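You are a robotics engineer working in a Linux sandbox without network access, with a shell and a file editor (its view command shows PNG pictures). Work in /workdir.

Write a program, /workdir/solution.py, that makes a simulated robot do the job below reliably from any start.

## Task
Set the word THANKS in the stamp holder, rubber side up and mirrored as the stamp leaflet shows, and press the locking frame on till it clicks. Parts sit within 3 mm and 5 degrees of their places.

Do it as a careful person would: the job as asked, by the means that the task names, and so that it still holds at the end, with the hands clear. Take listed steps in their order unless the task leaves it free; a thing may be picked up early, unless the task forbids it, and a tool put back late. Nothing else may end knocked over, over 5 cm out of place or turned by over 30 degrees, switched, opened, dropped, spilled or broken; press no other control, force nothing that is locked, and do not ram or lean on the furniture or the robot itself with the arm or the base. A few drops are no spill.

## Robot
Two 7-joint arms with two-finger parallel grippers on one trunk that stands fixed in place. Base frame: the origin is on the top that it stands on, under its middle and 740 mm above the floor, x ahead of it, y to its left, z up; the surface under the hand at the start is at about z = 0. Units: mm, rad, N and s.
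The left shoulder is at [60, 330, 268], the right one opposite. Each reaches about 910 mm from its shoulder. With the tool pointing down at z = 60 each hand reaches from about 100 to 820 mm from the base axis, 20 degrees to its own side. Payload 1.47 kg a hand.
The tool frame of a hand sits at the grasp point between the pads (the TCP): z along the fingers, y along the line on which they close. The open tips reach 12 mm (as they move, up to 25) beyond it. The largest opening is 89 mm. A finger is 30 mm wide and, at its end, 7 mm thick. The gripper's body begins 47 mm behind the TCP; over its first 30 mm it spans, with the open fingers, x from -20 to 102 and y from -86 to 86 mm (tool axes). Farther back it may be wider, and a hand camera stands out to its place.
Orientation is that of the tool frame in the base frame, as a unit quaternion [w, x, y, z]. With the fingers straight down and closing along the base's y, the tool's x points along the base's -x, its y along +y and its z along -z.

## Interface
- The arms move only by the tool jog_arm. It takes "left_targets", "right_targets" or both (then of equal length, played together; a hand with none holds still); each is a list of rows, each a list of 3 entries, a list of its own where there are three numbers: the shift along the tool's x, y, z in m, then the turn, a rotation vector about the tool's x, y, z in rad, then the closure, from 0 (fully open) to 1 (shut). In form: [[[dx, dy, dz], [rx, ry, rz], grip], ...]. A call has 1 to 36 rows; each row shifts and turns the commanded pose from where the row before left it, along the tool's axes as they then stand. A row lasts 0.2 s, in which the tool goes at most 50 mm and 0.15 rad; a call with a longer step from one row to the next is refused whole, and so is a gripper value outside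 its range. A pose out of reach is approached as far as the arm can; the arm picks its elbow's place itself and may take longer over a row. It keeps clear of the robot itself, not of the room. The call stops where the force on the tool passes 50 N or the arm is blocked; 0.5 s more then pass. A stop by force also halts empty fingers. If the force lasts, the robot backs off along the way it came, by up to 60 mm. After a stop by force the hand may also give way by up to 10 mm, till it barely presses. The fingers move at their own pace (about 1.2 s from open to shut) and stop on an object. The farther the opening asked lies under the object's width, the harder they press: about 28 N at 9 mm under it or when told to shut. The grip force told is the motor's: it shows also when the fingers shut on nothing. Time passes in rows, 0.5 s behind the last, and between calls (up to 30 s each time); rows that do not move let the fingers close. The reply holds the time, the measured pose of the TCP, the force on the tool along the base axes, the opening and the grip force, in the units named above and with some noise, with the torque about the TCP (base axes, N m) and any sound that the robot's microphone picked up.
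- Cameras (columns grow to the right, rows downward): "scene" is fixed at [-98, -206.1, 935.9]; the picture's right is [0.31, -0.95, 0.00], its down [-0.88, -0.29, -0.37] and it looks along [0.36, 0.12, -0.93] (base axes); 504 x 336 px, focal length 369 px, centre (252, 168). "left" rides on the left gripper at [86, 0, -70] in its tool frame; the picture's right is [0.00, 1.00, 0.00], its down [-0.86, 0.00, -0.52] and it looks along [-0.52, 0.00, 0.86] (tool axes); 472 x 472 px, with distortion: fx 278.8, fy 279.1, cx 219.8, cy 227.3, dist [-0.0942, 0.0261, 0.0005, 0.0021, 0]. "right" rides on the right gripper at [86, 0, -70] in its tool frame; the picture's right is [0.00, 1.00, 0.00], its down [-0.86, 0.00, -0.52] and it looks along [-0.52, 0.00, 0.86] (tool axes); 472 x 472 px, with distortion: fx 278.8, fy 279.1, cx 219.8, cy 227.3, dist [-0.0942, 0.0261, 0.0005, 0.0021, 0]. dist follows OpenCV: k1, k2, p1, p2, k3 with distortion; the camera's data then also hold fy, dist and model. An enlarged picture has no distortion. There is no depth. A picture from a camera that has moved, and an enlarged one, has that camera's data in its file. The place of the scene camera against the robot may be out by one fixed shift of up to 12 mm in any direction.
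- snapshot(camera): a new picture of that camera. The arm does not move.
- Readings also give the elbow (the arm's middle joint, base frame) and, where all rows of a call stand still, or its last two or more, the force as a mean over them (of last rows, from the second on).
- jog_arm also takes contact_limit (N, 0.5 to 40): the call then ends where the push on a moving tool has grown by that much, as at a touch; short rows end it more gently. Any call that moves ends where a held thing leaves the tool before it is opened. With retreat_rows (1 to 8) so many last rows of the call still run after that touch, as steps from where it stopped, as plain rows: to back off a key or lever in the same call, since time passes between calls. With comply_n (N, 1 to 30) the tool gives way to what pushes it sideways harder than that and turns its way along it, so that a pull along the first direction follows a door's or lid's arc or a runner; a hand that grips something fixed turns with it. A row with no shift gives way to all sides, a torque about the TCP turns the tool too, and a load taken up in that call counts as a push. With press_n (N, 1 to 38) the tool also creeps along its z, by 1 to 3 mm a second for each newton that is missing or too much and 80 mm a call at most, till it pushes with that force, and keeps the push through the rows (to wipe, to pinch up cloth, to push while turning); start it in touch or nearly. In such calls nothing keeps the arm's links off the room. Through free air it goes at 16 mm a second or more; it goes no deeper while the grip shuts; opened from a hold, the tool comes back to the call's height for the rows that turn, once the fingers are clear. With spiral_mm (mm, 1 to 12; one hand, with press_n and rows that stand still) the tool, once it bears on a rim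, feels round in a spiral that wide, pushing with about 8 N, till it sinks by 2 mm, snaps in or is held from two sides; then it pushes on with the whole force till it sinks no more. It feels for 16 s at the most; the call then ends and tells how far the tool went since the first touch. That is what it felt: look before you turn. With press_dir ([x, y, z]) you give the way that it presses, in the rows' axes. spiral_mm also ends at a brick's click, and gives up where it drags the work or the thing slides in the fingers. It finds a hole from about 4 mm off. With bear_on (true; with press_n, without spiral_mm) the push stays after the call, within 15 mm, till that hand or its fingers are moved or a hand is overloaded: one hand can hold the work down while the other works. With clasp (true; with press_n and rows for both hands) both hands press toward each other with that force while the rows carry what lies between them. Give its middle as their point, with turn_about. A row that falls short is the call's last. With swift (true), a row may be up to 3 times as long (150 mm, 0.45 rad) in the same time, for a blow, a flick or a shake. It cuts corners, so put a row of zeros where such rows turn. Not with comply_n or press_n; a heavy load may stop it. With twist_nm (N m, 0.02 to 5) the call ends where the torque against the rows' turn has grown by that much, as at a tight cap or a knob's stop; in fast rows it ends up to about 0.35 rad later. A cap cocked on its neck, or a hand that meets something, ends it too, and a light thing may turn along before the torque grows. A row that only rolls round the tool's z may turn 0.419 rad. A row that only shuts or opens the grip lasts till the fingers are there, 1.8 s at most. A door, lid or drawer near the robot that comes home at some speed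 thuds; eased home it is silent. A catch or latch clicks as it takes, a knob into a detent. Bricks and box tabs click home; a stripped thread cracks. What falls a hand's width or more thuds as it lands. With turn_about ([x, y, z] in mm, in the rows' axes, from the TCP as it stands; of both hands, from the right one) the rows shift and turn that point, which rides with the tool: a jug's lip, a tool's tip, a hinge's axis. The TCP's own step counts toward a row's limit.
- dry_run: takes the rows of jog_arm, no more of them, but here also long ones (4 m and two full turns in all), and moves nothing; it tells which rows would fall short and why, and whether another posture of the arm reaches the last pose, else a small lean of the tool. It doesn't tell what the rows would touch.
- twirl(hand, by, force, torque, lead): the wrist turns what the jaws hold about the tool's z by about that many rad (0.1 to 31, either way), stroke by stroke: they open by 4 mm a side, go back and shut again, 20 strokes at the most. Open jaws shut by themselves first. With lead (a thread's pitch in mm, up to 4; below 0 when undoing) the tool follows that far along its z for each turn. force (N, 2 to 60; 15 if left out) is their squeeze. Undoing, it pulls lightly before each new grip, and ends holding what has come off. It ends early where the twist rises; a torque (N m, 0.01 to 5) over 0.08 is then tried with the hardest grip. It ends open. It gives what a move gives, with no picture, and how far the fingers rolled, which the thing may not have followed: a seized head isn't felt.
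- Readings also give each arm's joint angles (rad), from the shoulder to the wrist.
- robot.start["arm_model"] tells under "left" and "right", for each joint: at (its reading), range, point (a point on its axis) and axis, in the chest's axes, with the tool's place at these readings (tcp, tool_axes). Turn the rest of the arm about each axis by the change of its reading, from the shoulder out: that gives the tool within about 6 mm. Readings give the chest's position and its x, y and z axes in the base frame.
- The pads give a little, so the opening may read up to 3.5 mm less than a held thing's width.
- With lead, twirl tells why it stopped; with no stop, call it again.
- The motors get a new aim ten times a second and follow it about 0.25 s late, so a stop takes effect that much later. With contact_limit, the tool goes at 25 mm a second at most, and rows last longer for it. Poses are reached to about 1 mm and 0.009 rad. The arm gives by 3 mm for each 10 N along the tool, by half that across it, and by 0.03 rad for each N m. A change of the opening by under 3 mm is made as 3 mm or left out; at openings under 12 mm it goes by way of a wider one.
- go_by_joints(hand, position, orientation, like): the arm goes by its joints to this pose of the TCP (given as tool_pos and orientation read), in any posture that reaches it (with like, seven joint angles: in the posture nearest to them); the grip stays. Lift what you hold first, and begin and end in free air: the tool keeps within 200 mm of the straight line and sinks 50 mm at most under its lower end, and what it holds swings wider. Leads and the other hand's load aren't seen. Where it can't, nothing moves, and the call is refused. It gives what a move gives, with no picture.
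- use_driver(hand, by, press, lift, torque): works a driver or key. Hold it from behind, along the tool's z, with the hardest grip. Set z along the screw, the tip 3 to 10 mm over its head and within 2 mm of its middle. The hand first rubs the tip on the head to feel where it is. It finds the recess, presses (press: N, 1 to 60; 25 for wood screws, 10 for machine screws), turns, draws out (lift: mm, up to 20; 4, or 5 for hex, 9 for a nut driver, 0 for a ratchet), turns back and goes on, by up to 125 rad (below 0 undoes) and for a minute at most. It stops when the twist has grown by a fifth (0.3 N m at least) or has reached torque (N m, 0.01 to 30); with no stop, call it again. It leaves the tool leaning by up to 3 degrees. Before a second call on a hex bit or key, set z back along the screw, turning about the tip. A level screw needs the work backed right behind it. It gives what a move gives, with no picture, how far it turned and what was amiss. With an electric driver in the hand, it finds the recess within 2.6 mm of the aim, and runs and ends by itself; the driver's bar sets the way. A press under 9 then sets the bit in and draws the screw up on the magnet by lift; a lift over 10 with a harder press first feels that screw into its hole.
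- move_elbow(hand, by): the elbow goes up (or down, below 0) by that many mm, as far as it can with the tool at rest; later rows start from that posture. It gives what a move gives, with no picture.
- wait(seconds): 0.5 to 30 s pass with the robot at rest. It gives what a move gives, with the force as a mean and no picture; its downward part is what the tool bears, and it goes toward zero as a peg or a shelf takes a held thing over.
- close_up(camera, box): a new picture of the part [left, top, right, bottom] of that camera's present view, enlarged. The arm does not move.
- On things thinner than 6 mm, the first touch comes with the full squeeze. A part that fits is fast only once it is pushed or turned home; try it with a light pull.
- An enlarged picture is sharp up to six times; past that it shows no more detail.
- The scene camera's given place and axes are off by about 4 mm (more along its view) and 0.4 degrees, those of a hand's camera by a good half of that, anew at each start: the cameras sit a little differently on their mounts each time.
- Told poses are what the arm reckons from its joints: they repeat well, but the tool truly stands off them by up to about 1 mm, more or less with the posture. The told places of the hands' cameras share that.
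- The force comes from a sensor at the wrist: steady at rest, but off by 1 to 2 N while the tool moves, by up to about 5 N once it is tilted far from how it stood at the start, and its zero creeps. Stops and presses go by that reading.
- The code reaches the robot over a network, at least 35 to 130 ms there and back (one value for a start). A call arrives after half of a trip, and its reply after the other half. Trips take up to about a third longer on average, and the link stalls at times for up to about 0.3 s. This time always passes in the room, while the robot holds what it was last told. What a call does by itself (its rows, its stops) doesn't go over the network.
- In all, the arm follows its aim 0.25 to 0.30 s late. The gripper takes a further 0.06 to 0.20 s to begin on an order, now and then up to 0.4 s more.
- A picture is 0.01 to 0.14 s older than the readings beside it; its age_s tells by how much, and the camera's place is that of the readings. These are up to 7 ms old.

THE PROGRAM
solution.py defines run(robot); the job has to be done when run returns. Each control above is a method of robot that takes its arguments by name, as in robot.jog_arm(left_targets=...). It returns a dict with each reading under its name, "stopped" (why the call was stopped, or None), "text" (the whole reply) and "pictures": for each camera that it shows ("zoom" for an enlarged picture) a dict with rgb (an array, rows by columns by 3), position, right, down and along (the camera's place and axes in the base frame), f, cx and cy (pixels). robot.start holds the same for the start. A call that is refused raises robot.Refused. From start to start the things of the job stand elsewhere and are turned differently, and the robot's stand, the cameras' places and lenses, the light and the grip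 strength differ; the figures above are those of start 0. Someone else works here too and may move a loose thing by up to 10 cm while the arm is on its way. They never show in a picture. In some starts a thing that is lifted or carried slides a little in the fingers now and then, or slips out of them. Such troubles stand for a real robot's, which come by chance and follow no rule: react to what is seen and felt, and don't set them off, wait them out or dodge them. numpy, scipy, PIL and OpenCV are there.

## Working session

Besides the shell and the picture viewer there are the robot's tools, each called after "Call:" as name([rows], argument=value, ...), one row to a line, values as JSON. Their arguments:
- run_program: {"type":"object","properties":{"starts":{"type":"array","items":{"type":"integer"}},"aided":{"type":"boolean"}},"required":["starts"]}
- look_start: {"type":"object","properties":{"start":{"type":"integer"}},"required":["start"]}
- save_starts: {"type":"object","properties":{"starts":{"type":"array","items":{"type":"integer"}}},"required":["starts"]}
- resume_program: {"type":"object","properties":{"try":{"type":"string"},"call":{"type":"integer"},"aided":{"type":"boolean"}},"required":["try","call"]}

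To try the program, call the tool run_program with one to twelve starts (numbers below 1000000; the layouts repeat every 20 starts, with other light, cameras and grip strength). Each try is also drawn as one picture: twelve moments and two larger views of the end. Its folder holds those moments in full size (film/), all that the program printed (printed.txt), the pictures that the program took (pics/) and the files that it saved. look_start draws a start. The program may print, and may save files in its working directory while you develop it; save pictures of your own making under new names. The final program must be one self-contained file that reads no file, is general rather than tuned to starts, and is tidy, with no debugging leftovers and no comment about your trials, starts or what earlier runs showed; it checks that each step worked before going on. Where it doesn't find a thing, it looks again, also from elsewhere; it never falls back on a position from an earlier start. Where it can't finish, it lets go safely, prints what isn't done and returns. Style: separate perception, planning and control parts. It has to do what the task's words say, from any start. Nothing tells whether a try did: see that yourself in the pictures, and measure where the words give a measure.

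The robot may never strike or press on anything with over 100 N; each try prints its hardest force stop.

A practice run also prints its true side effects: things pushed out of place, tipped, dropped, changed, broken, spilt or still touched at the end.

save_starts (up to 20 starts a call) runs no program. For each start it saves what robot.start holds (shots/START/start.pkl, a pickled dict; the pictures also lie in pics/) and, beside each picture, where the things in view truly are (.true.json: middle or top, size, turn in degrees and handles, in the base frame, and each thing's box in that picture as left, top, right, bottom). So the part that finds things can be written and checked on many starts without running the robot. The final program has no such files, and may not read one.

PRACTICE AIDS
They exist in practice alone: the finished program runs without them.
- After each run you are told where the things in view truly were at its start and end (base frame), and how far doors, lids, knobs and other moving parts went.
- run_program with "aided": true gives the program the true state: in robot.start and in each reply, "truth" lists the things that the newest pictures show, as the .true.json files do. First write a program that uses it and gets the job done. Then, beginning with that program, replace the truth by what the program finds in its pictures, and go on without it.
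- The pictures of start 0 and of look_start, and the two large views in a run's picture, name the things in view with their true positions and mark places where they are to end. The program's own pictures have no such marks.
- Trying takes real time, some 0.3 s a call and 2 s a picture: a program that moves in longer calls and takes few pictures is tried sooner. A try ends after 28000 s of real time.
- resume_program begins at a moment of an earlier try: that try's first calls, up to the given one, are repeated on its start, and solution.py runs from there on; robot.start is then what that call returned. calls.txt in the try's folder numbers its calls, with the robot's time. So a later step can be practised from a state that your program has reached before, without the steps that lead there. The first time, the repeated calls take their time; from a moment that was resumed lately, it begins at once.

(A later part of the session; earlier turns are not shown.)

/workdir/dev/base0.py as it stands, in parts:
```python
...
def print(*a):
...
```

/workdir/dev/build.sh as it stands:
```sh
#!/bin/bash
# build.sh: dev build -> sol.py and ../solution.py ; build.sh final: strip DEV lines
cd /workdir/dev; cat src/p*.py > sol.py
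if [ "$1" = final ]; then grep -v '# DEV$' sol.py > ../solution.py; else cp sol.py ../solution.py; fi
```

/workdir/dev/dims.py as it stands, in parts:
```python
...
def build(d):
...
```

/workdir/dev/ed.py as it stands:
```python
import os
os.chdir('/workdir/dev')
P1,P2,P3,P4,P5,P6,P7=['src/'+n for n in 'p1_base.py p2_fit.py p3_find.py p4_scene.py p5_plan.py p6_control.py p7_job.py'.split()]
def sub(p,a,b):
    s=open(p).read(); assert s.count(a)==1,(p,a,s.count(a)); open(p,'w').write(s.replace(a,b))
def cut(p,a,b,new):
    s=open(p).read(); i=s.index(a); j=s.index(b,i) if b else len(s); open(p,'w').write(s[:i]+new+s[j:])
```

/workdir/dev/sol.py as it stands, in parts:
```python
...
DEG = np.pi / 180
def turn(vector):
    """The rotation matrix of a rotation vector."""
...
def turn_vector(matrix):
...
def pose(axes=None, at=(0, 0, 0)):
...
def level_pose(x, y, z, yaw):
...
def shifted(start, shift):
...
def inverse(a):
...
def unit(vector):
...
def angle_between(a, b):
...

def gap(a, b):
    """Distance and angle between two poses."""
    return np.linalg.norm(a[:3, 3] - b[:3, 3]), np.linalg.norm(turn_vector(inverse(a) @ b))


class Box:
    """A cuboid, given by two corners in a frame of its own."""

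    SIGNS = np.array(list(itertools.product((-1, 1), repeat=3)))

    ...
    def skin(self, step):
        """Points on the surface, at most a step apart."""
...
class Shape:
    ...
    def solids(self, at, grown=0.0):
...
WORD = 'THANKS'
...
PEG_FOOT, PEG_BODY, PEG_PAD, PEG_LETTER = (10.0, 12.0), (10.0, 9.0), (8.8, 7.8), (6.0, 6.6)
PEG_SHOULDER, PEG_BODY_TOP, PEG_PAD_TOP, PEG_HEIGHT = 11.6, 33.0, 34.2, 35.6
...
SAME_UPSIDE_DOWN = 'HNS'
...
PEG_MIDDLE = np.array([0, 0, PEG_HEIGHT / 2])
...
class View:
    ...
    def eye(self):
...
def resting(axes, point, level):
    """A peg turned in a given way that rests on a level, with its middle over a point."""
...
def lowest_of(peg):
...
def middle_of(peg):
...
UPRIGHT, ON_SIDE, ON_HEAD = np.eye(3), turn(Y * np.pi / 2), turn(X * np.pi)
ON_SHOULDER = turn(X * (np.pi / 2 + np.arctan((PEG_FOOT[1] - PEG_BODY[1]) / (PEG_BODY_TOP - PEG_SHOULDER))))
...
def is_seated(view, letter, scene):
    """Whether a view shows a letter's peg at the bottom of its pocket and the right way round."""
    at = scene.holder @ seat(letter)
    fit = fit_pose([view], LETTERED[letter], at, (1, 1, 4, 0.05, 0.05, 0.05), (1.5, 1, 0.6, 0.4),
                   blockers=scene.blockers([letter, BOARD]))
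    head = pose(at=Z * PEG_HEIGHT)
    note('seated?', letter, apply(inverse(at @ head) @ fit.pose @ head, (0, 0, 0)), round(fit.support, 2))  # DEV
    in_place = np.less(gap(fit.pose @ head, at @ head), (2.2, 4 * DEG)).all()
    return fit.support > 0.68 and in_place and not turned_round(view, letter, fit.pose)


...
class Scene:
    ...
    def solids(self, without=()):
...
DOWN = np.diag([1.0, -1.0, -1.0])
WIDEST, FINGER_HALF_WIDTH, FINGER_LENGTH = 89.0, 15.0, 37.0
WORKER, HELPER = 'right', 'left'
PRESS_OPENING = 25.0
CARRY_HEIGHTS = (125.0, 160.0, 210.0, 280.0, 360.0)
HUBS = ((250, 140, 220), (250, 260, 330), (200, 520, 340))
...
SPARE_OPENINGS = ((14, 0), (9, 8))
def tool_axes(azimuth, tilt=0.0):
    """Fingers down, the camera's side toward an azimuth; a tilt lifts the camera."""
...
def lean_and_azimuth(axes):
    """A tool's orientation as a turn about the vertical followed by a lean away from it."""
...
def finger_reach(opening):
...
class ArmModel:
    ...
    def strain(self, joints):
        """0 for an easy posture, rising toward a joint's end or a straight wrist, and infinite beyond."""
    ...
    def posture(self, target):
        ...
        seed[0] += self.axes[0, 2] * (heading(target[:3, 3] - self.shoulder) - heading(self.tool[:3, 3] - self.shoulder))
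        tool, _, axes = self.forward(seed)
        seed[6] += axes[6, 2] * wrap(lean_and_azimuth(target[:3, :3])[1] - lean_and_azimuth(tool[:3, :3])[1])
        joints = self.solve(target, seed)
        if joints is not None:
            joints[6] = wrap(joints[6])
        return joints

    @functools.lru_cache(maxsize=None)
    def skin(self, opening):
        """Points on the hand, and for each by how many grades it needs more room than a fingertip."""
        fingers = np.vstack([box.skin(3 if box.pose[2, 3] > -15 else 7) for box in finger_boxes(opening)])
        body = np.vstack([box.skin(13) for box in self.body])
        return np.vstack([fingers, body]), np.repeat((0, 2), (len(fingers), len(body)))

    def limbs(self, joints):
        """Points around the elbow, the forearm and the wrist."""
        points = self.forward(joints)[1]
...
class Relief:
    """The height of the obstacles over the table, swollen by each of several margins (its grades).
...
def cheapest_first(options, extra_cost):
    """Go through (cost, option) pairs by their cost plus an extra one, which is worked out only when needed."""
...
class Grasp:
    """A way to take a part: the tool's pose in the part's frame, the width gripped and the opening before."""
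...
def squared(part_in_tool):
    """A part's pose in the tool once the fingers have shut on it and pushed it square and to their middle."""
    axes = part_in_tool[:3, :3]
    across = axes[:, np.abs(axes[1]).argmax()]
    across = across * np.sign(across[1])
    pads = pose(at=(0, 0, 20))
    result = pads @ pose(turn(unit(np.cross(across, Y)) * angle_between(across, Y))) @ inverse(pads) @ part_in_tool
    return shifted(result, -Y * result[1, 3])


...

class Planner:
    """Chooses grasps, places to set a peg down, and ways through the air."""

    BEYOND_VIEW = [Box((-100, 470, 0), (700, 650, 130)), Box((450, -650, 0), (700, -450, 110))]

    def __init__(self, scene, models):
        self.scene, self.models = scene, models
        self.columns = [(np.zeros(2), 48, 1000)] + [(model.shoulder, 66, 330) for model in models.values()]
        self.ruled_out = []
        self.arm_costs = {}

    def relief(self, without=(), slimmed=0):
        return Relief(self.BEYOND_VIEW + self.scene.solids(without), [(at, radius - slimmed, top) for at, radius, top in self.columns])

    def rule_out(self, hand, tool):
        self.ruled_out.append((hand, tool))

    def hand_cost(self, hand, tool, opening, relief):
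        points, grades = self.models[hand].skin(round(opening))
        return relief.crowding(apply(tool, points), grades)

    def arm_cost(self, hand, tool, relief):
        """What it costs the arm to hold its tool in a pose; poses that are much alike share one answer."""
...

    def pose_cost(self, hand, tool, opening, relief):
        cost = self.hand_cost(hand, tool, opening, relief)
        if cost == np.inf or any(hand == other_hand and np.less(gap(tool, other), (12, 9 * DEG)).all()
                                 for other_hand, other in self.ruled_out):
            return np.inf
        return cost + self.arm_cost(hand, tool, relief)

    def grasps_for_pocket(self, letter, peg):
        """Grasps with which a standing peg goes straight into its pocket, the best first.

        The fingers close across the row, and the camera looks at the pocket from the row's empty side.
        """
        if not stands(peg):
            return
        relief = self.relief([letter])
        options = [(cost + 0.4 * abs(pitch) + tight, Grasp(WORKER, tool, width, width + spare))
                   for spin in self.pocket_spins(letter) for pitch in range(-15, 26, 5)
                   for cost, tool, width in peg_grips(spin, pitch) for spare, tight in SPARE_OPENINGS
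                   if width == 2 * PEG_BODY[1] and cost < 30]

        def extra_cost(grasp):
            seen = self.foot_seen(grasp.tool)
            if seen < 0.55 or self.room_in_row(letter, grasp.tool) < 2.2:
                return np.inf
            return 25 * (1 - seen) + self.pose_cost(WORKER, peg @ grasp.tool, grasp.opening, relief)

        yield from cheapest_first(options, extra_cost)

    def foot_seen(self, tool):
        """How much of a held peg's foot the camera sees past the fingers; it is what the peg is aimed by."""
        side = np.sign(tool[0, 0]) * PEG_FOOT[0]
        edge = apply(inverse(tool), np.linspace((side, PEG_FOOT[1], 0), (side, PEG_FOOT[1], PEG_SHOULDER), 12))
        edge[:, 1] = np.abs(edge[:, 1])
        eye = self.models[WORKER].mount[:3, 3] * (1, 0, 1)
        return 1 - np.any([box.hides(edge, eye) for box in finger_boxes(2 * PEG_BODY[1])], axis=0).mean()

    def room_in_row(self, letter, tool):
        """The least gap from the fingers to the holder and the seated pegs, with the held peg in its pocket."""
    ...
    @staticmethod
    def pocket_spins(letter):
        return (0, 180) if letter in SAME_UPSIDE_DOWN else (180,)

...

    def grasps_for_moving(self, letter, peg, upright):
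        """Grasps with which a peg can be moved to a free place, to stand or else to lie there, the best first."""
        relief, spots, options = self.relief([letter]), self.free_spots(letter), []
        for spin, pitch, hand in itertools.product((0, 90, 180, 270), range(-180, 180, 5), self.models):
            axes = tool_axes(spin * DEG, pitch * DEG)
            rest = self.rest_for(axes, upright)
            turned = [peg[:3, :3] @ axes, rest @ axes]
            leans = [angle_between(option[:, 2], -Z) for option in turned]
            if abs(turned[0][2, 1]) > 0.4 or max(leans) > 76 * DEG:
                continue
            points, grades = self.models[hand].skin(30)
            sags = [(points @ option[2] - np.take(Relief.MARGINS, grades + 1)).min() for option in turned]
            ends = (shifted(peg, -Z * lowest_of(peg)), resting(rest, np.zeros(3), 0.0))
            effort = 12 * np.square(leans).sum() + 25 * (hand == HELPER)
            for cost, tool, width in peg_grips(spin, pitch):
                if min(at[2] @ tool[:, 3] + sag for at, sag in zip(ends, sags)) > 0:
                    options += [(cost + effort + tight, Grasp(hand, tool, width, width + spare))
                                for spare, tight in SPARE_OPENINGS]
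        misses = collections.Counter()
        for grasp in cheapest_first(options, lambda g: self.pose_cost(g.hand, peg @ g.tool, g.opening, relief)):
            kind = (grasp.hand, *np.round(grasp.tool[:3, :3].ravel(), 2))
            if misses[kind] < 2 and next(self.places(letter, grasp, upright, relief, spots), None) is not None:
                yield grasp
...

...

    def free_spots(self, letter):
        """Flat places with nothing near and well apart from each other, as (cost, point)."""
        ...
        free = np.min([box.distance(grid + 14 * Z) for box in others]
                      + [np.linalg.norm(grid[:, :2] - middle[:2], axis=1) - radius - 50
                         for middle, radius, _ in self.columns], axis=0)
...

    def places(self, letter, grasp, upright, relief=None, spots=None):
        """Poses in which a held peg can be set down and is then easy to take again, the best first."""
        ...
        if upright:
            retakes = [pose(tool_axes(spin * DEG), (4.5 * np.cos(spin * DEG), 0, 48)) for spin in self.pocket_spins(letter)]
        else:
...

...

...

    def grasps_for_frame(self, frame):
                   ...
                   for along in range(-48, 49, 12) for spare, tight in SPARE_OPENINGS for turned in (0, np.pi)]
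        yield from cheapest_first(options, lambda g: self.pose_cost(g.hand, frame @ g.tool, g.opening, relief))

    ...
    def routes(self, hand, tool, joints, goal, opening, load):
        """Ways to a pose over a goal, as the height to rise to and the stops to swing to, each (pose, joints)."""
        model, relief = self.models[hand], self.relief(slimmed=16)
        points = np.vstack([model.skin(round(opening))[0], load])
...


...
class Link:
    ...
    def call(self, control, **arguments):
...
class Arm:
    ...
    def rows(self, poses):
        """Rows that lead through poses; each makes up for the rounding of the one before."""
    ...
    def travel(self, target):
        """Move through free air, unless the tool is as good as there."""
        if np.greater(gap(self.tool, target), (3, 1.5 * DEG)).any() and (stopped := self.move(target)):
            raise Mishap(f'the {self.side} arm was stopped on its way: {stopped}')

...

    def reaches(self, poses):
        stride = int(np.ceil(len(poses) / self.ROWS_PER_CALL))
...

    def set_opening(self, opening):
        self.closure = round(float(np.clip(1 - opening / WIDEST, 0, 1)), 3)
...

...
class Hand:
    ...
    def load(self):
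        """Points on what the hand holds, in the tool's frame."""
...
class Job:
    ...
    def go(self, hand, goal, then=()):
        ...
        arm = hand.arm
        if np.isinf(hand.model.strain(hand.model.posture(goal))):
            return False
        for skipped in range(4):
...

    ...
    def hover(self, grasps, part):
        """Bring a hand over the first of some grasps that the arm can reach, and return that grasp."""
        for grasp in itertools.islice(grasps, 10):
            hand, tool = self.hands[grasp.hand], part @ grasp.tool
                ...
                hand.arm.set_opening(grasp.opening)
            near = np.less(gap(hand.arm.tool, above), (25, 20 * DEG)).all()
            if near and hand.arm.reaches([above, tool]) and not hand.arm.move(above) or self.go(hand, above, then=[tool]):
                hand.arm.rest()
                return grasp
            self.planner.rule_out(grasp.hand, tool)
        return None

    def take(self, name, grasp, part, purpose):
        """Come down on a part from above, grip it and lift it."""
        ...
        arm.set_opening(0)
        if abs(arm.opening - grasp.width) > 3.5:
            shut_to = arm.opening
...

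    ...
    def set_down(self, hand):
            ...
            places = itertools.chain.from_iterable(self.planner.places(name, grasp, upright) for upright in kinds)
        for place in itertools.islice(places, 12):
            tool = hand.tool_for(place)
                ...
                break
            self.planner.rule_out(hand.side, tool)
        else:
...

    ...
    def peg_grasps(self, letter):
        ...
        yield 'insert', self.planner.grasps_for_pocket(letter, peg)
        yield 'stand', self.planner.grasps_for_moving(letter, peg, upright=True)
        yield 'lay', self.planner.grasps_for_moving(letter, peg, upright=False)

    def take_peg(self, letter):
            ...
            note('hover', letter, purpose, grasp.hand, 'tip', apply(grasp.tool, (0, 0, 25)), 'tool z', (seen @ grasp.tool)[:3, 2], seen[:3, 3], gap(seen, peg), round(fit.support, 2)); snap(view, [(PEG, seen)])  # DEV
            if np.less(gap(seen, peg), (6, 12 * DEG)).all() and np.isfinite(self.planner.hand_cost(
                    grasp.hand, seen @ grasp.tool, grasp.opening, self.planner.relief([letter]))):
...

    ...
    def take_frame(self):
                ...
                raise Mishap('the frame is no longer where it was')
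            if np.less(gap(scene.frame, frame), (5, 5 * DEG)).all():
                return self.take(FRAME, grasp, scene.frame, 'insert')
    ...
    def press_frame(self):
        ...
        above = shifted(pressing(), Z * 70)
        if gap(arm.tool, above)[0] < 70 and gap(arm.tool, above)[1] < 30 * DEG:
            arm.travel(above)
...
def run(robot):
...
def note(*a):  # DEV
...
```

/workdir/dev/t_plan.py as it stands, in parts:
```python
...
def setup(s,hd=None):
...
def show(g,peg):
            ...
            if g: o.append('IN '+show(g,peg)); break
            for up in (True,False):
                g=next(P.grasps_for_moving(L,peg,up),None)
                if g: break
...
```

```bash
cd /workdir/dev && cp -r src src_bak_ctx4 && cat > /tmp/e.py <<'E'
from ed import *
sub(P1,'''def gap(a, b):
    """Distance and angle between two poses."""
    return np.linalg.norm(a[:3, 3] - b[:3, 3]), np.linalg.norm(turn_vector(inverse(a) @ b))
''','''def gap(a, b):
    """Distance and angle between two poses."""
    return math.dist(a[:3, 3], b[:3, 3]), math.acos(min(1.0, max(-1.0, (np.vdot(a[:3, :3], b[:3, :3]) - 1) / 2)))


def is_near(a, b, distance, degrees):
    apart, angle = gap(a, b)
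    return apart < distance and angle < degrees * DEG
''')
sub(P3,"in_place = np.less(gap(fit.pose @ head, at @ head), (2.2, 4 * DEG)).all()","in_place = is_near(fit.pose @ head, at @ head, 2.2, 4)")
sub(P6,"if np.greater(gap(self.tool, target), (3, 1.5 * DEG)).any() and (stopped","if not is_near(self.tool, target, 3, 1.5) and (stopped")
cut(P6,"    def reaches(self, poses):","    def set_opening",'''    def dry_run(self, poses):
        return self.link.call('dry_run', **{f'{self.side}_targets': self.rows(poses)})['text']

    def reaches(self, poses):
        """Whether the arm can go straight through these poses from its present posture."""
        text = self.dry_run(poses)
        if 'fall short' in text: note('  dry', text[:260])  # DEV
        return 'fall short' not in text

    def has_posture_for(self, target):
        text = self.dry_run([target])
        return 'fall short' not in text or 'another posture' in text

''')
# planner
sub(P5,"CARRY_HEIGHTS = (125.0, 160.0, 210.0, 280.0, 360.0)","CARRY_HEIGHTS = (105.0, 125.0, 160.0, 210.0, 280.0, 360.0)")
sub(P5,"    return shifted(result, -Y * result[1, 3])","    return shifted(result, -Y * middle_of(result)[1])")
cut(P5,"@functools.lru_cache(maxsize=None)\ndef peg_grips","class Planner:",'''# Ways for the fingers to close on a peg, as tool axes in its frame: on its broad sides, its narrow sides or its ends.
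BROAD_SIDES, NARROW_SIDES, ENDS = (0, 1), (2, 3), (4, 5)
PEG_HOLDS = [tool_axes(spin * DEG) for spin in (180, 0, 90, 270)] + [turn(X * roll * DEG) @ DOWN for roll in (90, -90)]


@functools.lru_cache(maxsize=None)
def peg_grips(hold, pitch):
    """The places for fingers that come to a peg from one direction, as (cost, tool pose, width).

    The pitch is in degrees about the line on which they close. The cost grows as the pads cover less of the peg.
    """
    axes = PEG_HOLDS[hold] @ turn(Y * pitch * DEG)
    flat = np.abs(axes[:, 1]) < 0.5

    def face(half, low, high):
        ticks = [np.arange(a + 0.5, b) if spans else [0] for spans, a, b in zip(flat, (-half[0], -half[1], low), (*half, high))]
        return (np.array(list(itertools.product(*ticks))) - PEG_MIDDLE * flat) @ axes

    foot, body = face(PEG_FOOT, 0, PEG_SHOULDER), face(PEG_BODY, PEG_SHOULDER, PEG_BODY_TOP)
    letter = face(PEG_LETTER, PEG_PAD_TOP, PEG_HEIGHT)
    grips = []
    for across, depth in itertools.product(np.arange(-22.5, 23, 3), np.arange(-11, 11, 2)):
        def covered(points, margin=0.0):
            return ((np.abs(points[:, 0] - across) < FINGER_HALF_WIDTH + margin) & (points[:, 2] < depth + margin)).sum()

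        if hold in ENDS:
            width, area = PEG_HEIGHT, 0.7 * covered(letter)
        elif hold in NARROW_SIDES:
            width, area = 2 * PEG_BODY[0], covered(foot) + covered(body)
        elif covered(foot, 3.0):
            width, area = 2 * PEG_FOOT[1], 0.6 * covered(foot)
        else:
            width, area = 2 * PEG_BODY[1], covered(body)
        if area >= 50:
            at = PEG_MIDDLE + axes @ (across, 0, depth - finger_reach(width))
            grips.append((3000 / min(area, 320) + 0.1 * abs(across), pose(axes, at), width))
    return grips


''')
cut(P5,"    def rule_out(self, hand, tool):","    def hand_cost",'''    def rule_out(self, hand, tool, distance, degrees):
        """Offer no more poses that are this near to one that failed."""
        self.ruled_out[hand].append((tool, distance, degrees))

    def is_ruled_out(self, hand, tool):
        return any(is_near(tool, *failed) for failed in self.ruled_out[hand])

''')
sub(P5,"        self.ruled_out = []","        self.ruled_out = collections.defaultdict(list)")
cut(P5,"    def pose_cost(self","    def grasps_for_pocket",'''    def pose_cost(self, hand, tool, opening, relief):
        cost = np.inf if self.is_ruled_out(hand, tool) else self.hand_cost(hand, tool, opening, relief)
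        return cost if cost == np.inf else cost + self.arm_cost(hand, tool, relief)

    def best_grasps(self, options, part, relief, own_cost=lambda grasp: 0.0):
        """Of (cost, grasp) pairs, go through those for which the hand has room, the best first."""
        def extra_cost(grasp):
            cost = own_cost(grasp)
            return cost if cost == np.inf else cost + self.pose_cost(grasp.hand, part @ grasp.tool, grasp.opening, relief)

        return (grasp for grasp in cheapest_first(options, extra_cost) if not self.is_ruled_out(grasp.hand, part @ grasp.tool))

''')
cut(P5,"        relief = self.relief([letter])\n        options = [(cost + 0.4","    def foot_seen",'''        options = [(cost + 0.4 * abs(pitch) + tight, Grasp(WORKER, tool, width, width + spare))
                   for hold in self.pocket_holds(letter) for pitch in range(-15, 26, 5)
                   for cost, tool, width in peg_grips(hold, pitch) for spare, tight in SPARE_OPENINGS
                   if width == 2 * PEG_BODY[1] and cost < 30]

        def own_cost(grasp):
            seen = self.foot_seen(grasp.tool)
            return 25 * (1 - seen) if seen >= 0.55 and self.room_in_row(letter, grasp.tool) >= 2.2 else np.inf

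        yield from self.best_grasps(options, peg, self.relief([letter]), own_cost)

''')
sub(P5,'''    def pocket_spins(letter):
        return (0, 180) if letter in SAME_UPSIDE_DOWN else (180,)''','''    def pocket_holds(letter):
        return BROAD_SIDES if letter in SAME_UPSIDE_DOWN else BROAD_SIDES[:1]''')
cut(P5,"    def grasps_for_moving","    def free_spots",'''    def grasps_for_moving(self, hand, letter, peg, upright):
        """Grasps with which a peg can be moved to a free place, to stand or else to lie there, the best first."""
        relief, spots, options = self.relief([letter]), self.free_spots(letter), []
        points, grades = self.models[hand].skin(30)
        for hold, pitch in itertools.product(range(len(PEG_HOLDS)), range(-180, 180, 5)):
            axes = PEG_HOLDS[hold] @ turn(Y * pitch * DEG)
            rest = self.rest_for(axes, upright)
            turned = [peg[:3, :3] @ axes, rest @ axes]
            leans = [angle_between(option[:, 2], -Z) for option in turned]
            if max(abs(option[2, 1]) for option in turned) > 0.55 or max(leans) > 76 * DEG:
                continue
            sags = [(points @ option[2] - np.take(Relief.MARGINS, grades + 1)).min() for option in turned]
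            ends = (shifted(peg, -Z * lowest_of(peg)), resting(rest, np.zeros(3), 0.0))
            effort = 12 * np.square(leans).sum() + 30 * abs(turned[0][2, 1])
            for cost, tool, width in peg_grips(hold, pitch):
                if min(at[2] @ tool[:, 3] + sag for at, sag in zip(ends, sags)) > 0:
                    options += [(cost + effort + tight, Grasp(hand, tool, width, width + spare))
                                for spare, tight in SPARE_OPENINGS]
        misses = collections.Counter()
        for grasp in self.best_grasps(options, peg, relief):
            kind = tuple(np.round(grasp.tool[:3, :3].ravel(), 2))
            if misses[kind] < 2 and next(self.places(letter, grasp, upright, relief, spots), None) is not None:
                yield grasp
            else:
                misses[kind] += 1

    @staticmethod
    def rest_for(axes, upright):
        """How a peg that is held with these tool axes can rest with the tool leaning least, and with no finger under it."""
        if upright:
            return UPRIGHT
        rests = [lying @ turn(Z * roll) for lying in (ON_SIDE, ON_SHOULDER) for roll in (0, np.pi)]
        return min(rests, key=lambda rest: rest[2] @ axes[:, 2] + 3 * abs(rest[2] @ axes[:, 1]))

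''')
sub(P5,"retakes = [pose(tool_axes(spin * DEG), (4.5 * np.cos(spin * DEG), 0, 48)) for spin in self.pocket_spins(letter)]",
 "retakes = [pose(PEG_HOLDS[hold], PEG_HOLDS[hold] @ (4.5, 0, -48)) for hold in self.pocket_holds(letter)]")
sub(P5,"        yield from cheapest_first(options, lambda g: self.pose_cost(g.hand, frame @ g.tool, g.opening, relief))","        yield from self.best_grasps(options, frame, relief)")
sub(P5,"        yield from cheapest_first(options, extra_cost)\n\n    def grasps_for_frame","        return (at for at in cheapest_first(options, extra_cost) if not self.is_ruled_out(grasp.hand, at @ grasp.tool))\n\n    def grasps_for_frame")
# job
sub(P7,'''        if np.isinf(hand.model.strain(hand.model.posture(goal))):
            return False''','''        if np.isinf(hand.model.strain(hand.model.posture(goal))) or not all(map(arm.has_posture_for, [*then, goal])):
            return False''')
sub(P7,"for grasp in itertools.islice(grasps, 10):","for grasp in itertools.islice(grasps, 80):")
sub(P7,"near = np.less(gap(hand.arm.tool, above), (25, 20 * DEG)).all()","near = is_near(hand.arm.tool, above, 25, 20)")
sub(P7,'''                return grasp
            self.planner.rule_out(grasp.hand, tool)''','''                return grasp
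            note('  out of reach', grasp.hand, tool[:3, 3], tool[:3, 2])  # DEV
            self.planner.rule_out(grasp.hand, tool, 5, 3)''')
sub(P7,'''            self.planner.rule_out(grasp.hand, tool)
            raise''','''            self.planner.rule_out(grasp.hand, tool, 12, 9)
            raise''')
sub(P7,"self.planner.rule_out(hand.side, tool)","self.planner.rule_out(hand.side, tool, 12, 9)")
sub(P7,"for place in itertools.islice(places, 12):","for place in itertools.islice(places, 60):")
sub(P7,"if abs(arm.opening - grasp.width) > 3.5:","if not -4.5 < arm.opening - grasp.width < 3.5:")
sub(P7,'''        yield 'stand', self.planner.grasps_for_moving(letter, peg, upright=True)
        yield 'lay', self.planner.grasps_for_moving(letter, peg, upright=False)''','''        for side in (WORKER, HELPER):
            yield 'stand', self.planner.grasps_for_moving(side, letter, peg, upright=True)
            yield 'lay', self.planner.grasps_for_moving(side, letter, peg, upright=False)''')
sub(P7,"if np.less(gap(seen, peg), (6, 12 * DEG)).all() and np.isfinite","if is_near(seen, peg, 6, 12) and np.isfinite")
sub(P7,"if np.less(gap(scene.frame, frame), (5, 5 * DEG)).all():","if is_near(scene.frame, frame, 5, 5):")
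sub(P7,"if gap(arm.tool, above)[0] < 70 and gap(arm.tool, above)[1] < 30 * DEG:","if is_near(arm.tool, above, 70, 30):")
E
python3 /tmp/e.py 2>&1 || PYTHONPATH=/workdir/dev python3 /tmp/e.py; ./build.sh; sed -i 's/g=next(P.grasps_for_moving(L,peg,up),None)/g=next(P.grasps_for_moving(hand,L,peg,up),None)/; s/for up in (True,False):/for hand,up in itertools.product(("right","left"),(True,False)):/' t_plan.py; timeout 500 python3 t_plan.py 0 11 14 9 7 3 | cut -c1-330
```

```text
Traceback (most recent call last):
  File "/tmp/e.py", line 1, in <module>
    from ed import *
ModuleNotFoundError: No module named 'ed'
start 11
   A LAY r az143 tilt43 tip[ 0  6 -6] w20/34 -> [163. 201.  23.] r az150 tilt43 | UP r az150 tilt53 tip[ 0  8 20] w20/34 -> [250. -96.  10.] r az-50 tilt-45 | IN r az40 tilt0 tip[-4  0 25] w18/32 14.6s
   K FAIL 11.5s
start 14
   T FAIL 5.1s
   A IN r az-147 tilt10 tip[-6  0 28] w18/32 1.8s
   S LAY r az-67 tilt-33 tip[ 0  0 -4] w20/34 -> [ 239. -110.   23.] r az50 tilt-33 | LAY r az50 tilt-13 tip[ 0 -1 13] w20/34 -> [ 304. -113.   23.] r az70 tilt-13 | LAY r az70 tilt-8 tip[ 0 -1 16] w20/34 -> [ 304. -113.   23.] r az70 tilt-8 | LAY r az70 tilt-8 tip[ 0 -1 16] w20/34 -> [ 304. -113.   23.] r az70 tilt-8 22.4s
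start 9
   T IN r az-168 tilt10 tip[ 2  0 19] w18/32 0.6s
   A IN r az169 tilt10 tip[-6  0 26] w18/32 1.5s
   N LAY r az-150 tilt30 tip[-1  0 30] w18/32 -> [300. 133.  20.] r az-40 tilt30 | UP r az140 tilt-25 tip[ 0  0 29] w18/32 -> [274. 288.   0.] r az100 tilt65 | IN r az100 tilt0 tip[ 4  0 25] w18/32 10.1s
   S IN r az28 tilt-5 tip[-5  0 24] w18/32 2.1s
start 7
   A FAIL 6.6s
   N IN r az24 tilt-10 tip[ 5  0 22] w18/32 1.2s
   K LAY l az-48 tilt-32 tip[ 0  4 12] w20/34 -> [286. 102.  23.] l az-90 tilt-32 | UP r az90 tilt-38 tip[ 0  3 18] w20/34 -> [358. 336.   0.] r az30 tilt60 | IN r az-60 tilt0 tip[-4  0 25] w18/32 11.9s
   S UP r az76 tilt-20 tip[ 0 -2 15] w20/34 -> [286. 120.  10.] r az90 tilt-20 | IN r az-180 tilt0 tip[-4  0 25] w18/32 10.9s
start 3
   T UP r az100 tilt50 tip[-9  0 17] w18/32 -> [238. 120.  10.] r az20 tilt-40 | IN r az20 tilt0 tip[ 1  0 17] w18/32 2.2s
   H IN r az-167 tilt-5 tip[-5  0 24] w18/32 2.5s
```

```bash
cd /workdir/dev && echo 'export PYTHONPATH=/workdir/dev' > env.sh && cat > /tmp/e.py <<'E'
from ed import *
sub(P5,"[(np.zeros(2), 48, 1000)] + [(model.shoulder, 66, 330) for model in models.values()]","[(np.zeros(2), 36, 1000)] + [(model.shoulder, 52, 330) for model in models.values()]")
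sub(P5,'''    def relief(self, without=(), slimmed=0):
        return Relief(self.BEYOND_VIEW + self.scene.solids(without), [(at, radius - slimmed, top) for at, radius, top in self.columns])''','''    def relief(self, without=()):
        return Relief(self.BEYOND_VIEW + self.scene.solids(without), self.columns)''')
sub(P5,"self.relief(slimmed=16)","self.relief()")
sub(P5,"axis=1) - radius - 50","axis=1) - radius - 64")
sub(P7,"itertools.islice(grasps, 80)","itertools.islice(grasps, 200)")
E
. ./env.sh; python3 /tmp/e.py; ./build.sh; cat > t13.py <<'E'
from t_plan import *
import cProfile,pstats
sc,P,st=setup(14,0)
for L in 'THANK': sc.loose.pop(L); sc.seated.add(L)
peg=sc.loose['S']; g=next(P.grasps_for_moving('right','S',peg,False)); d=next(P.places('S',g,False)); sc.loose['S']=d
print(d, P.free_spots('S'))
pr=cProfile.Profile(); pr.enable()
g=next(P.grasps_for_moving('right','S',d,True),None); print(g and show(g,d))
pr.disable(); pstats.Stats(pr).sort_stats('cumtime').print_stats(14)
E
timeout 200 python3 t13.py | cut -c1-900 | grep -v '^$'
```

```text
Traceback (most recent call last):
  File "/workdir/dev/t13.py", line 1, in <module>
    from t_plan import *
  File "/workdir/dev/t_plan.py", line 2, in <module>
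    from data import *; from sol import *
    ^^^^^^^^^^^^^^^^^^
  File "/workdir/dev/data.py", line 1, in <module>
    import pickle,glob,json,cv2,numpy as np
ModuleNotFoundError: No module named 'cv2'
```

```bash
cd /workdir/dev && echo 'export PYTHONPATH=/workdir/dev:$PYTHONPATH' > env.sh && cat > ed.sh <<'E'
#!/bin/bash
# ed.sh < script : run an edit script with ed.py helpers, then build
cd /workdir/dev; { echo 'from ed import *'; cat; } > _e.py && python3 _e.py && ./build.sh
E
chmod +x ed.sh; timeout 200 python3 t13.py | cut -c1-900 | grep -v '^$'
```

```text
[[  -0.8    0.1    0.6  238.7]
 [   0.6    0.1    0.8 -109.5]
 [   0.     1.    -0.1   23.5]
 [   0.     0.     0.     1. ]] [(np.float64(2.378570999570961), array([250., -96.,  10.])), (np.float64(3.378922807357868), array([310., -96.,  10.])), (np.float64(3.9060977970347848), array([190., -96.,  10.])), (np.float64(5.970100005079349), array([142., -72.,  10.])), (np.float64(8.001599840031991), array([ 274., -240.,    0.])), (np.float64(8.307683190878189), array([ 214., -240.,    0.])), (np.float64(9.198260705155079), array([ 322., -264.,    0.])), (np.float64(9.952205785653751), array([ 250., -288.,    0.])), (np.float64(9.964475577111356), array([238., 192.,  10.])), (np.float64(10.484123491498627), array([178., 192.,  10.])), (np.float64(10.937495142856065), array([ 298., -312.,    0.])), (np.float64(10.979544617150568), array([ 358., -300.,    0.])), (np.float64(11.823822289501994), array([298., 192.,  10.])), (np.float64(11.966887648841698), array([ 418., -300.,    0.])), 
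None
         906683 function calls (906677 primitive calls) in 4.441 seconds
   Ordered by: cumulative time
   List reduced from 213 to 14 due to restriction <14>
   ncalls  tottime  percall  cumtime  percall filename:lineno(function)
      7/1    0.003    0.000    4.441    4.441 {built-in method builtins.next}
        1    0.020    0.020    4.438    4.438 /workdir/dev/sol.py:1201(grasps_for_moving)
       25    0.026    0.001    4.063    0.163 /workdir/dev/sol.py:1040(cheapest_first)
     3254    0.012    0.000    3.990    0.001 /workdir/dev/sol.py:1145(pose_cost)
        6    0.001    0.000    3.984    0.664 /workdir/dev/sol.py:1267(<genexpr>)
     3132    0.027    0.000    3.939    0.001 /workdir/dev/sol.py:1263(extra_cost)
      519    0.036    0.000    2.408    0.005 /workdir/dev/sol.py:1135(arm_cost)
      265    0.011    0.000    2.326    0.009 /workdir/dev/sol.py:978(posture)
      265    0.186    0.001    2.046    0.008 /workdir/dev/sol.py:957(solve)
     3254    0.015    0.000    1.554    0.000 /workdir/dev/sol.py:1131(hand_cost)
     3254    0.042    0.000    1.281    0.000 /workdir/dev/sol.py:1032(crowding)
     4326    0.858    0.000    1.245    0.000 /workdir/dev/sol.py:1026(clear)
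     1835    0.249    0.000    0.793    0.000 /workdir/dev/sol.py:37(turn_vector)
     2130    0.324    0.000    0.611    0.000 /workdir/dev/sol.py:947(forward)
```

```bash
cd /workdir/dev && cat > t13.py <<'E'
from t_plan import *
sc,P,st=setup(14,0)
for L in 'THANK': sc.loose.pop(L); sc.seated.add(L)
peg=sc.loose['S']; g=next(P.grasps_for_moving('right','S',peg,False)); d=next(P.places('S',g,False)); sc.loose['S']=d
old=P.places
def pl(letter,grasp,upright,relief=None,spots=None):
    rest=resting(UPRIGHT,np.zeros(3),0.); c=collections.Counter()
    for cost,pt in spots:
        for yaw in np.arange(0,360,20)*DEG:
            at=level_pose(*pt,yaw)@rest
            h=P.hand_cost('right',at@grasp.tool,grasp.width+10,relief)
            c['hand' if h==np.inf else 'arm' if P.arm_cost('right',at@grasp.tool,relief)==np.inf else 'ok']+=1
    print(show(grasp,d),show(grasp,np.eye(4)),c)
    return old(letter,grasp,upright,relief,spots)
P.places=pl
g=next(P.grasps_for_moving('right','S',d,True),None); print(g and show(g,d))
for t in (0,20,40,50,60,70):
  for sg in (1,-1):
    pts,gr=P.models['right'].skin(30); A=tool_axes(0,sg*t*DEG); tip=A@np.array([0,0,25])
    print(sg*t,'lowest rel tip: fingers %.1f body %.1f'%((pts[gr==0]@A[2]).min()-tip[2],(pts[gr>0]@A[2]).min()-tip[2]))
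E
timeout 200 python3 t13.py | cut -c1-300 | grep -v '^$'
```

```text
r az50 tilt-33 tip[ 0  3 24] w20/34 r az-90 tilt65 tip[ 0  3 24] w20/34 Counter({'hand': 441, 'arm': 81})
r az50 tilt-33 tip[ 0  6 22] w20/34 r az-90 tilt65 tip[ 0  6 22] w20/34 Counter({'hand': 444, 'arm': 78})
r az50 tilt-38 tip[ 0  7 16] w20/34 r az-90 tilt60 tip[ 0  7 16] w20/34 Counter({'hand': 432, 'arm': 90})
r az50 tilt-38 tip[ 0  7 16] w20/29 r az-90 tilt60 tip[ 0  7 16] w20/29 Counter({'hand': 432, 'arm': 90})
r az50 tilt-28 tip[ 0  2 33] w20/34 r az-90 tilt70 tip[ 0  2 33] w20/34 Counter({'hand': 441, 'arm': 81})
r az50 tilt-28 tip[ 0  2 33] w20/29 r az-90 tilt70 tip[ 0  2 33] w20/29 Counter({'hand': 441, 'arm': 81})
None
0 lowest rel tip: fingers 0.0 body 70.0
0 lowest rel tip: fingers 0.0 body 70.0
20 lowest rel tip: fingers -5.1 body 57.6
-20 lowest rel tip: fingers -5.1 body 43.4
40 lowest rel tip: fingers -9.6 body 38.2
-40 lowest rel tip: fingers -9.6 body -0.4
50 lowest rel tip: fingers -11.5 body 18.9
-50 lowest rel tip: fingers -11.5 body -22.6
60 lowest rel tip: fingers -13.0 body -3.2
-60 lowest rel tip: fingers -13.0 body -44.8
70 lowest rel tip: fingers -14.1 body -25.1
-70 lowest rel tip: fingers -14.1 body -71.1
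```

```bash
cd /workdir/dev && ./ed.sh <<'E'
sub(P1,'''def turn_vector(matrix):
    return Rotation.from_matrix(matrix[:3, :3]).as_rotvec()
''','''def turn_vector(matrix):
    """The rotation vector of a rotation matrix or a pose."""
    axis = np.array([matrix[2, 1] - matrix[1, 2], matrix[0, 2] - matrix[2, 0], matrix[1, 0] - matrix[0, 1]]) / 2
    sine, cosine = math.hypot(*axis) + 1e-12, (matrix[0, 0] + matrix[1, 1] + matrix[2, 2] - 1) / 2
    return axis * math.atan2(sine, cosine) / sine if cosine > -0.9 else Rotation.from_matrix(matrix[:3, :3]).as_rotvec()
''')
cut(P5,"            axes = tool_axes(90 * DEG * round(heading","\n        def extra_cost(at):",'''            axes = min((PEG_HOLDS[hold] @ turn(Y * -38 * DEG) for hold in BROAD_SIDES + NARROW_SIDES),
                       key=lambda option: rest[2, :3] @ option[:, 2])
            retakes = [pose(axes, 26 * Z + 9 * rest[2, :3] - 25 * axes[:, 2])]
''')
E
timeout 550 python3 t_plan.py 0 11 14 7 | cut -c1-330;  timeout 550 python3 t_plan.py 1 11 14 7 | cut -c1-330
```

```text
start 11
   A LAY r az55 tilt-25 tip[-11   2  18] w36/50 -> [238. 390.  13.] r az2 tilt-25 | UP r az90 tilt58 tip[ 0  7 19] w20/34 -> [178. 192.  10.] r az10 tilt-40 | IN r az100 tilt0 tip[-4  0 25] w18/32 15.8s
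   K FAIL 10.1s
start 14
   T FAIL 3.9s
   A IN r az-147 tilt10 tip[-6  0 28] w18/32 0.9s
   S LAY r az-67 tilt-33 tip[ 0  1 -6] w20/34 -> [268. 353.  13.] r az-70 tilt-33 | UP r az-70 tilt-38 tip[ 0  3 18] w20/34 -> [142. 156.  10.] r az-150 tilt60 | IN r az120 tilt0 tip[-4  0 25] w18/32 6.5s
start 7
   A LAY r az-13 tilt-25 tip[-11   2  18] w36/50 -> [273. 386.  13.] r az-38 tilt-25 | UP r az50 tilt58 tip[ 0  6 14] w20/34 -> [286. 120.  10.] r az90 tilt-40 | IN r az-180 tilt0 tip[-4  0 25] w18/32 5.5s
   N IN r az24 tilt-5 tip[ 5  0 24] w18/32 1.3s
   K LAY l az-48 tilt-27 tip[ 0  3 14] w20/34 -> [433. 357.  13.] l az30 tilt-27 | UP r az30 tilt58 tip[ 0  6 14] w20/34 -> [286. 120.  10.] r az90 tilt-40 | IN r az-180 tilt0 tip[-4  0 25] w18/32 9.2s
   S UP r az76 tilt-20 tip[ 0 -2 15] w20/34 -> [286. 120.  10.] r az90 tilt-20 | IN r az-180 tilt0 tip[-4  0 25] w18/32 10.5s
start 11
   A FAIL 26.1s
   K LAY r az29 tilt-25 tip[-11   2  18] w36/50 -> [238. 390.  13.] r az2 tilt-25 | UP r az90 tilt58 tip[ 0  7 19] w20/34 -> [178. 192.  10.] r az10 tilt-40 | IN r az100 tilt0 tip[-4  0 25] w18/32 4.8s
start 14
   T FAIL 2.3s
   A IN r az-147 tilt10 tip[-6  0 28] w18/32 0.9s
   S FAIL 3.8s
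start 7
   A LAY r az-16 tilt-20 tip[11  1 18] w36/50 -> [268. 305.  13.] r az-161 tilt-20 | UP r az-70 tilt-38 tip[ 0  3 18] w20/34 -> [298. 336.   0.] r az30 tilt60 | IN r az-60 tilt0 tip[-4  0 25] w18/32 3.9s
   N IN r az24 tilt-5 tip[ 5  0 24] w18/32 0.6s
   K UP l az-48 tilt-38 tip[ 0  2 17] w20/34 -> [ 346. -360.    0.] l az-30 tilt60 | IN r az-120 tilt0 tip[-4  0 25] w18/32 3.3s
   S UP r az76 tilt-20 tip[ 0 -2 15] w20/34 -> [286. 120.  10.] r az90 tilt-20 | IN r az-180 tilt0 tip[-4  0 25] w18/32 5.5s
```

```bash
cd /workdir/dev && cat > t13.py <<'E'
from t_plan import *
def diag(s,hd,L):
    sc,P,st=setup(s,hd)
    for k in WORD[:WORD.index(L)]: sc.loose.pop(k); sc.seated.add(k)
    peg=sc.loose[L]; print('==',s,hd,L,middle_of(peg),'head dir',peg[:3,2])
    old=P.places
    def pl(letter,grasp,upright,relief=None,spots=None):
        r=next(old(letter,grasp,upright,relief,spots),None)
        print('   ',upright,show(grasp,peg),r is not None and r[:3,3]); return iter([r] if r is not None else [])
    P.places=pl
    for hand,up in itertools.product(("right","left"),(True,False)):
        g=next(P.grasps_for_moving(hand,L,peg,up),None)
        if g: break
for a in ((14,0,'T'),(14,1,'T'),(14,1,'S'),(11,0,'K'),(11,1,'A')): diag(*a)
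E
timeout 300 python3 t13.py | cut -c1-200 | awk '/^==/{n=0} n++<9'
```

```text
== 14 0 T [ 88. 233.  10.] head dir [-1.  -0.2  0. ]
== 14 1 T [ 88. 233.  10.] head dir [1.  0.2 0. ]
== 14 1 S [ 78. -50.  11.] head dir [-0.4  0.9 -0.1]
== 11 0 K [ 60. 102.  11.] head dir [-0.4  0.9 -0.1]
== 11 1 A [ 73. 144.  11.] head dir [-0.8  0.6 -0.1]
    False r az143 tilt37 tip[0 7 9] w20/29 False
    False r az143 tilt37 tip[ 0  9 11] w20/29 False
    False r az143 tilt47 tip[0 5 8] w20/29 False
    False r az143 tilt47 tip[ 0  8 10] w20/29 False
    False r az143 tilt27 tip[0 6 8] w20/29 False
    False r az-37 tilt-27 tip[0 6 8] w20/29 False
    False r az143 tilt27 tip[0 5 5] w20/29 False
    False r az-37 tilt-27 tip[0 5 5] w20/29 False
```

```bash
cd /workdir/dev && ./ed.sh <<'E'
sub(P5,'''            return cost if cost == np.inf else cost + min(self.pose_cost(WORKER, at @ tool, 34, relief) for tool in retakes)''',
'''            if cost == np.inf:
                return cost
            return cost + min(AWKWARD_PLACE, *(self.pose_cost(WORKER, at @ tool, 34, relief) for tool in retakes))''')
sub(P5,"SPARE_OPENINGS = ((14, 0), (9, 8))\n","SPARE_OPENINGS = ((14, 0), (9, 8))\n# The cost of a place from which a peg has to be moved once more before it gets any further.\nAWKWARD_PLACE = 60.0\n")
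E
cat > t_real.py <<'E'
from t_plan import *
def real(run):
    s=int(run.split('start')[-1])%20
    sc,P,st=setup(s)
    for f in sorted(glob.glob(run+'/peg*.pkl')+glob.glob(run+'/nogr*.pkl')+glob.glob(run+'/route*.pkl'),key=lambda f:f[-7:]):
        d=pickle.load(open(f,'rb')); v=next(x for x in d if isinstance(x,dict) and 'loose' in x)
        if len(v['loose'])==6: vars(sc).update(v); return sc,P
    raise Exception('no scene '+run)
def plan(sc,P):
    for L in WORD:
        o=[]; t0=time.time()
        for k in range(4):
            peg=sc.loose[L]; g=next(P.grasps_for_pocket(L,peg),None)
            if g: o.append('IN '+show(g,peg)); break
            for hand,up in itertools.product(("right","left"),(True,False)):
                g=next(P.grasps_for_moving(hand,L,peg,up),None)
                if g: break
            if not g: o.append('FAIL %s %s'%(middle_of(peg),peg[:3,2])); break
            d=next(P.places(L,g,up)); o.append(('UP ' if up else 'LAY ')+show(g,peg)+' -> %s '%d[:3,3].round()+show(g,d).split(' tip')[0]); sc.loose[L]=d
        del sc.loose[L]; sc.seated.add(L)
        if len(o)>1 or 'FAIL' in o[0]: print('  ',L,' | '.join(o),'%.1fs'%(time.time()-t0))
if __name__=='__main__':
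    for r in sys.argv[1:]:
        print(r); plan(*real('/workdir/runs/'+r))
E
timeout 500 python3 t_real.py 022_start14 022_start11 022_start7 022_start9 | cut -c1-330
```

```text
022_start14
   T LAY r az149 tilt40 tip[-6  0 39] w18/32 -> [217. -81.  20.] r az-60 tilt40 | UP r az120 tilt50 tip[-7  0 19] w18/32 -> [142. 156.  10.] r az20 tilt-40 | IN r az20 tilt0 tip[ 1  0 17] w18/32 3.7s
   A UP r az33 tilt-20 tip[ 5  0 17] w18/32 -> [310. -96.  10.] r az120 tilt-20 | IN r az-60 tilt0 tip[-4  0 25] w18/32 4.4s
   S LAY r az-157 tilt22 tip[ 0  3 21] w20/34 -> [ 325. -105.   23.] r az150 tilt22 | LAY r az150 tilt7 tip[ 0 -1 17] w20/34 -> [268. 353.  13.] r az-70 tilt7 | UP r az-70 tilt-38 tip[ 0  3 18] w20/34 -> [142. 156.  10.] r az-150 tilt60 | IN r az120 tilt0 tip[-4  0 25] w18/32 6.5s
022_start11
   A LAY r az52 tilt-32 tip[ 0  4 24] w20/34 -> [262. -78.  23.] r az90 tilt-32 | LAY r az90 tilt-17 tip[ 0  2 19] w20/34 -> [277. -87.  23.] r az30 tilt-17 | LAY r az30 tilt-17 tip[ 0  2 19] w20/34 -> [277. -87.  23.] r az30 tilt-17 | LAY r az30 tilt-17 tip[ 0  2 19] w20/34 -> [277. -87.  23.] r az30 tilt-17 8.1s
   K LAY r az27 tilt-27 tip[ 0  2 22] w20/34 -> [262. -78.  23.] r az90 tilt-27 | LAY r az90 tilt-17 tip[ 0  2 19] w20/34 -> [277. -87.  23.] r az30 tilt-17 | LAY r az30 tilt-17 tip[ 0  2 19] w20/34 -> [277. -87.  23.] r az30 tilt-17 | LAY r az30 tilt-17 tip[ 0  2 19] w20/34 -> [277. -87.  23.] r az30 tilt-17 6.2s
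   S LAY r az-31 tilt-40 tip[-9  0 36] w18/32 -> [193. -81.  20.] r az120 tilt-40 | UP r az120 tilt50 tip[-7  0 19] w18/32 -> [166. 192.  10.] r az0 tilt-40 | IN r az0 tilt0 tip[-4  0 25] w18/32 3.0s
022_start7
   A LAY r az165 tilt22 tip[ 0  2 15] w20/34 -> [275. 134.  23.] r az-50 tilt22 | UP r az-50 tilt-38 tip[ 0  2 17] w20/34 -> [142.  96.  10.] r az170 tilt60 | IN r az80 tilt0 tip[-4  0 25] w18/32 3.2s
   K LAY r az42 tilt-27 tip[ 0 -2  6] w20/34 -> [ 225. -130.   23.] r az50 tilt-27 | LAY r az50 tilt-27 tip[ 0  3 17] w20/34 -> [ 225. -130.   23.] r az50 tilt-27 | LAY r az50 tilt-27 tip[ 0  3 17] w20/34 -> [ 225. -130.   23.] r az50 tilt-27 | LAY r az50 tilt-27 tip[ 0  3 17] w20/34 -> [ 225. -130.   23.] r az50 tilt-27 7.1s
   S UP r az76 tilt-20 tip[ 0  2 15] w20/34 -> [286. 120.  10.] r az50 tilt-20 | IN r az-40 tilt0 tip[-4  0 25] w18/32 4.9s
022_start9
   N LAY r az161 tilt45 tip[-10   0  40] w18/32 -> [271. 162.  20.] r az-80 tilt45 | UP r az100 tilt50 tip[-7  0 19] w18/32 -> [274. 144.  10.] r az-180 tilt-40 | IN r az-180 tilt0 tip[-4  0 25] w18/32 4.3s
```

```bash
cd /workdir/dev && ./ed.sh <<'E'
sub(P5,'''        """How a peg that is held with these tool axes can rest with the tool leaning least, and with no finger under it."""
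        if upright:
            return UPRIGHT
''','''        """How a peg that is held with these tool axes is let go, with the tool leaning least and no finger under it.

        An upright peg may be let go on an edge of its foot, from where it settles by itself.
        """
        if upright:
            lean = lean_and_azimuth(axes)[0]
            return turn(-unit(lean) * np.clip(np.linalg.norm(lean) - 30 * DEG, 0, 18 * DEG))
''')
cut(P5,"    def places(self","        def extra_cost(at):",'''    def places(self, letter, grasp, upright, relief=None, spots=None):
        """Poses in which a held peg can be let go and is then easy to take again, the best first."""
        relief, spots = relief or self.relief([letter]), spots or self.free_spots(letter)
        rest = resting(self.rest_for(grasp.tool[:3, :3], upright), np.zeros(3), 0.0)
        options = [(cost, level_pose(*point, yaw) @ rest) for cost, point in spots for yaw in np.arange(0, 360, 20) * DEG]
        if upright:
            retakes = [inverse(rest) @ settled(rest) @ pose(PEG_HOLDS[hold], PEG_HOLDS[hold] @ (4.5, 0, -48))
                       for hold in self.pocket_holds(letter)]
        else:
            options = [(cost, at) for cost, at in options if not any(is_near(at, other, 40, 30) for other in self.laid_at)]
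            retakes = []
            for pitch in (-55, 60):
                axes = min((PEG_HOLDS[hold] @ turn(Y * pitch * DEG) for hold in BROAD_SIDES + NARROW_SIDES),
                           key=lambda option: rest[2, :3] @ option[:, 2])
                retakes.append(pose(axes, 26 * Z + 6 * rest[2, :3] - 25 * axes[:, 2]))

''')
sub(P5,"        self.arm_costs = {}","        self.laid_at = []\n        self.arm_costs = {}")
sub(P5,'''def squared(part_in_tool):''','''def settled(peg):
    """Where a peg comes to rest when it is let go in this pose."""
    lean = angle_between(peg[:3, 2], Z)
    if lean > 30 * DEG:
        return peg
    return resting(turn(unit(np.cross(peg[:3, 2], Z)) * lean) @ peg[:3, :3], peg[:3, 3], lowest_of(peg))


def squared(part_in_tool):''')
sub(P7,'''            self.scene.loose[name] = place
''','''            self.scene.loose[name] = settled(place)
            self.planner.laid_at.append(place)
''')
E
sed -i 's/sc.loose\[L\]=d$/sc.loose[L]=settled(d); P.laid_at.append(d)/' t_real.py t_plan.py; timeout 500 python3 t_real.py 022_start14 022_start11 022_start7 022_start9 | cut -c1-330
```

```text
022_start14
   T LAY r az149 tilt40 tip[-6  0 39] w18/32 -> [280. 192.  20.] r az-180 tilt40 | UP r az-180 tilt-5 tip[ 0  0 31] w18/32 -> [146. 100.  13.] r az-140 tilt67 | IN r az40 tilt-0 tip[ 1  0 17] w18/32 7.7s
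   A UP r az33 tilt-20 tip[ 5  0 17] w18/32 -> [310. -96.  10.] r az120 tilt-20 | IN r az-60 tilt0 tip[-4  0 25] w18/32 6.0s
   S LAY r az-157 tilt22 tip[ 0  3 21] w20/34 -> [304. -79.  23.] r az-70 tilt22 | UP r az-70 tilt-23 tip[ 0  2 14] w20/34 -> [147. 159.  14.] r az-150 tilt57 | IN r az120 tilt-0 tip[-4  0 25] w18/32 7.0s
022_start11
   A LAY r az52 tilt-32 tip[ 0  4 24] w20/34 -> [304. -55.  23.] r az110 tilt-32 | UP r az-70 tilt-23 tip[ 0  2 14] w20/34 -> [276. 331.   4.] r az110 tilt57 | IN r az20 tilt0 tip[-4  0 25] w18/32 6.1s
   K LAY r az27 tilt-27 tip[ 0  2 22] w20/34 -> [253. 201.  23.] r az30 tilt-27 | UP r az30 tilt48 tip[0 4 8] w20/34 -> [266. -92.  14.] r az50 tilt-32 | IN r az140 tilt0 tip[-4  0 25] w18/32 7.3s
   S LAY r az-31 tilt-40 tip[-9  0 36] w18/32 -> [ 259. -114.   20.] r az-100 tilt-40 | UP r az80 tilt-10 tip[ 1  0 31] w18/32 -> [275. 331.   3.] r az100 tilt62 | IN r az100 tilt0 tip[ 4  0 25] w18/32 6.1s
022_start7
   A LAY r az165 tilt22 tip[ 0  2 15] w20/34 -> [275. 134.  23.] r az-50 tilt22 | UP r az-50 tilt-23 tip[ 0  2 14] w20/34 -> [284. 125.  14.] r az-70 tilt57 | IN r az-160 tilt-0 tip[-4  0 25] w18/32 3.8s
   K LAY r az42 tilt-27 tip[ 0 -2  6] w20/34 -> [227. 158.  23.] r az130 tilt-27 | UP r az-50 tilt-33 tip[ 0  4 11] w20/34 -> [288. 115.  14.] r az110 tilt47 | IN r az20 tilt-0 tip[-4  0 25] w18/32 7.4s
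   S UP r az76 tilt-20 tip[ 0  2 15] w20/34 -> [286. 120.  10.] r az50 tilt-20 | IN r az-40 tilt0 tip[-4  0 25] w18/32 5.9s
022_start9
   N LAY r az161 tilt45 tip[-10   0  40] w18/32 -> [283. 129.  20.] r az120 tilt45 | UP r az120 tilt-5 tip[ 0  0 31] w18/32 -> [365. 322.   3.] r az20 tilt67 | IN r az-160 tilt-0 tip[-4  0 25] w18/32 4.0s
```

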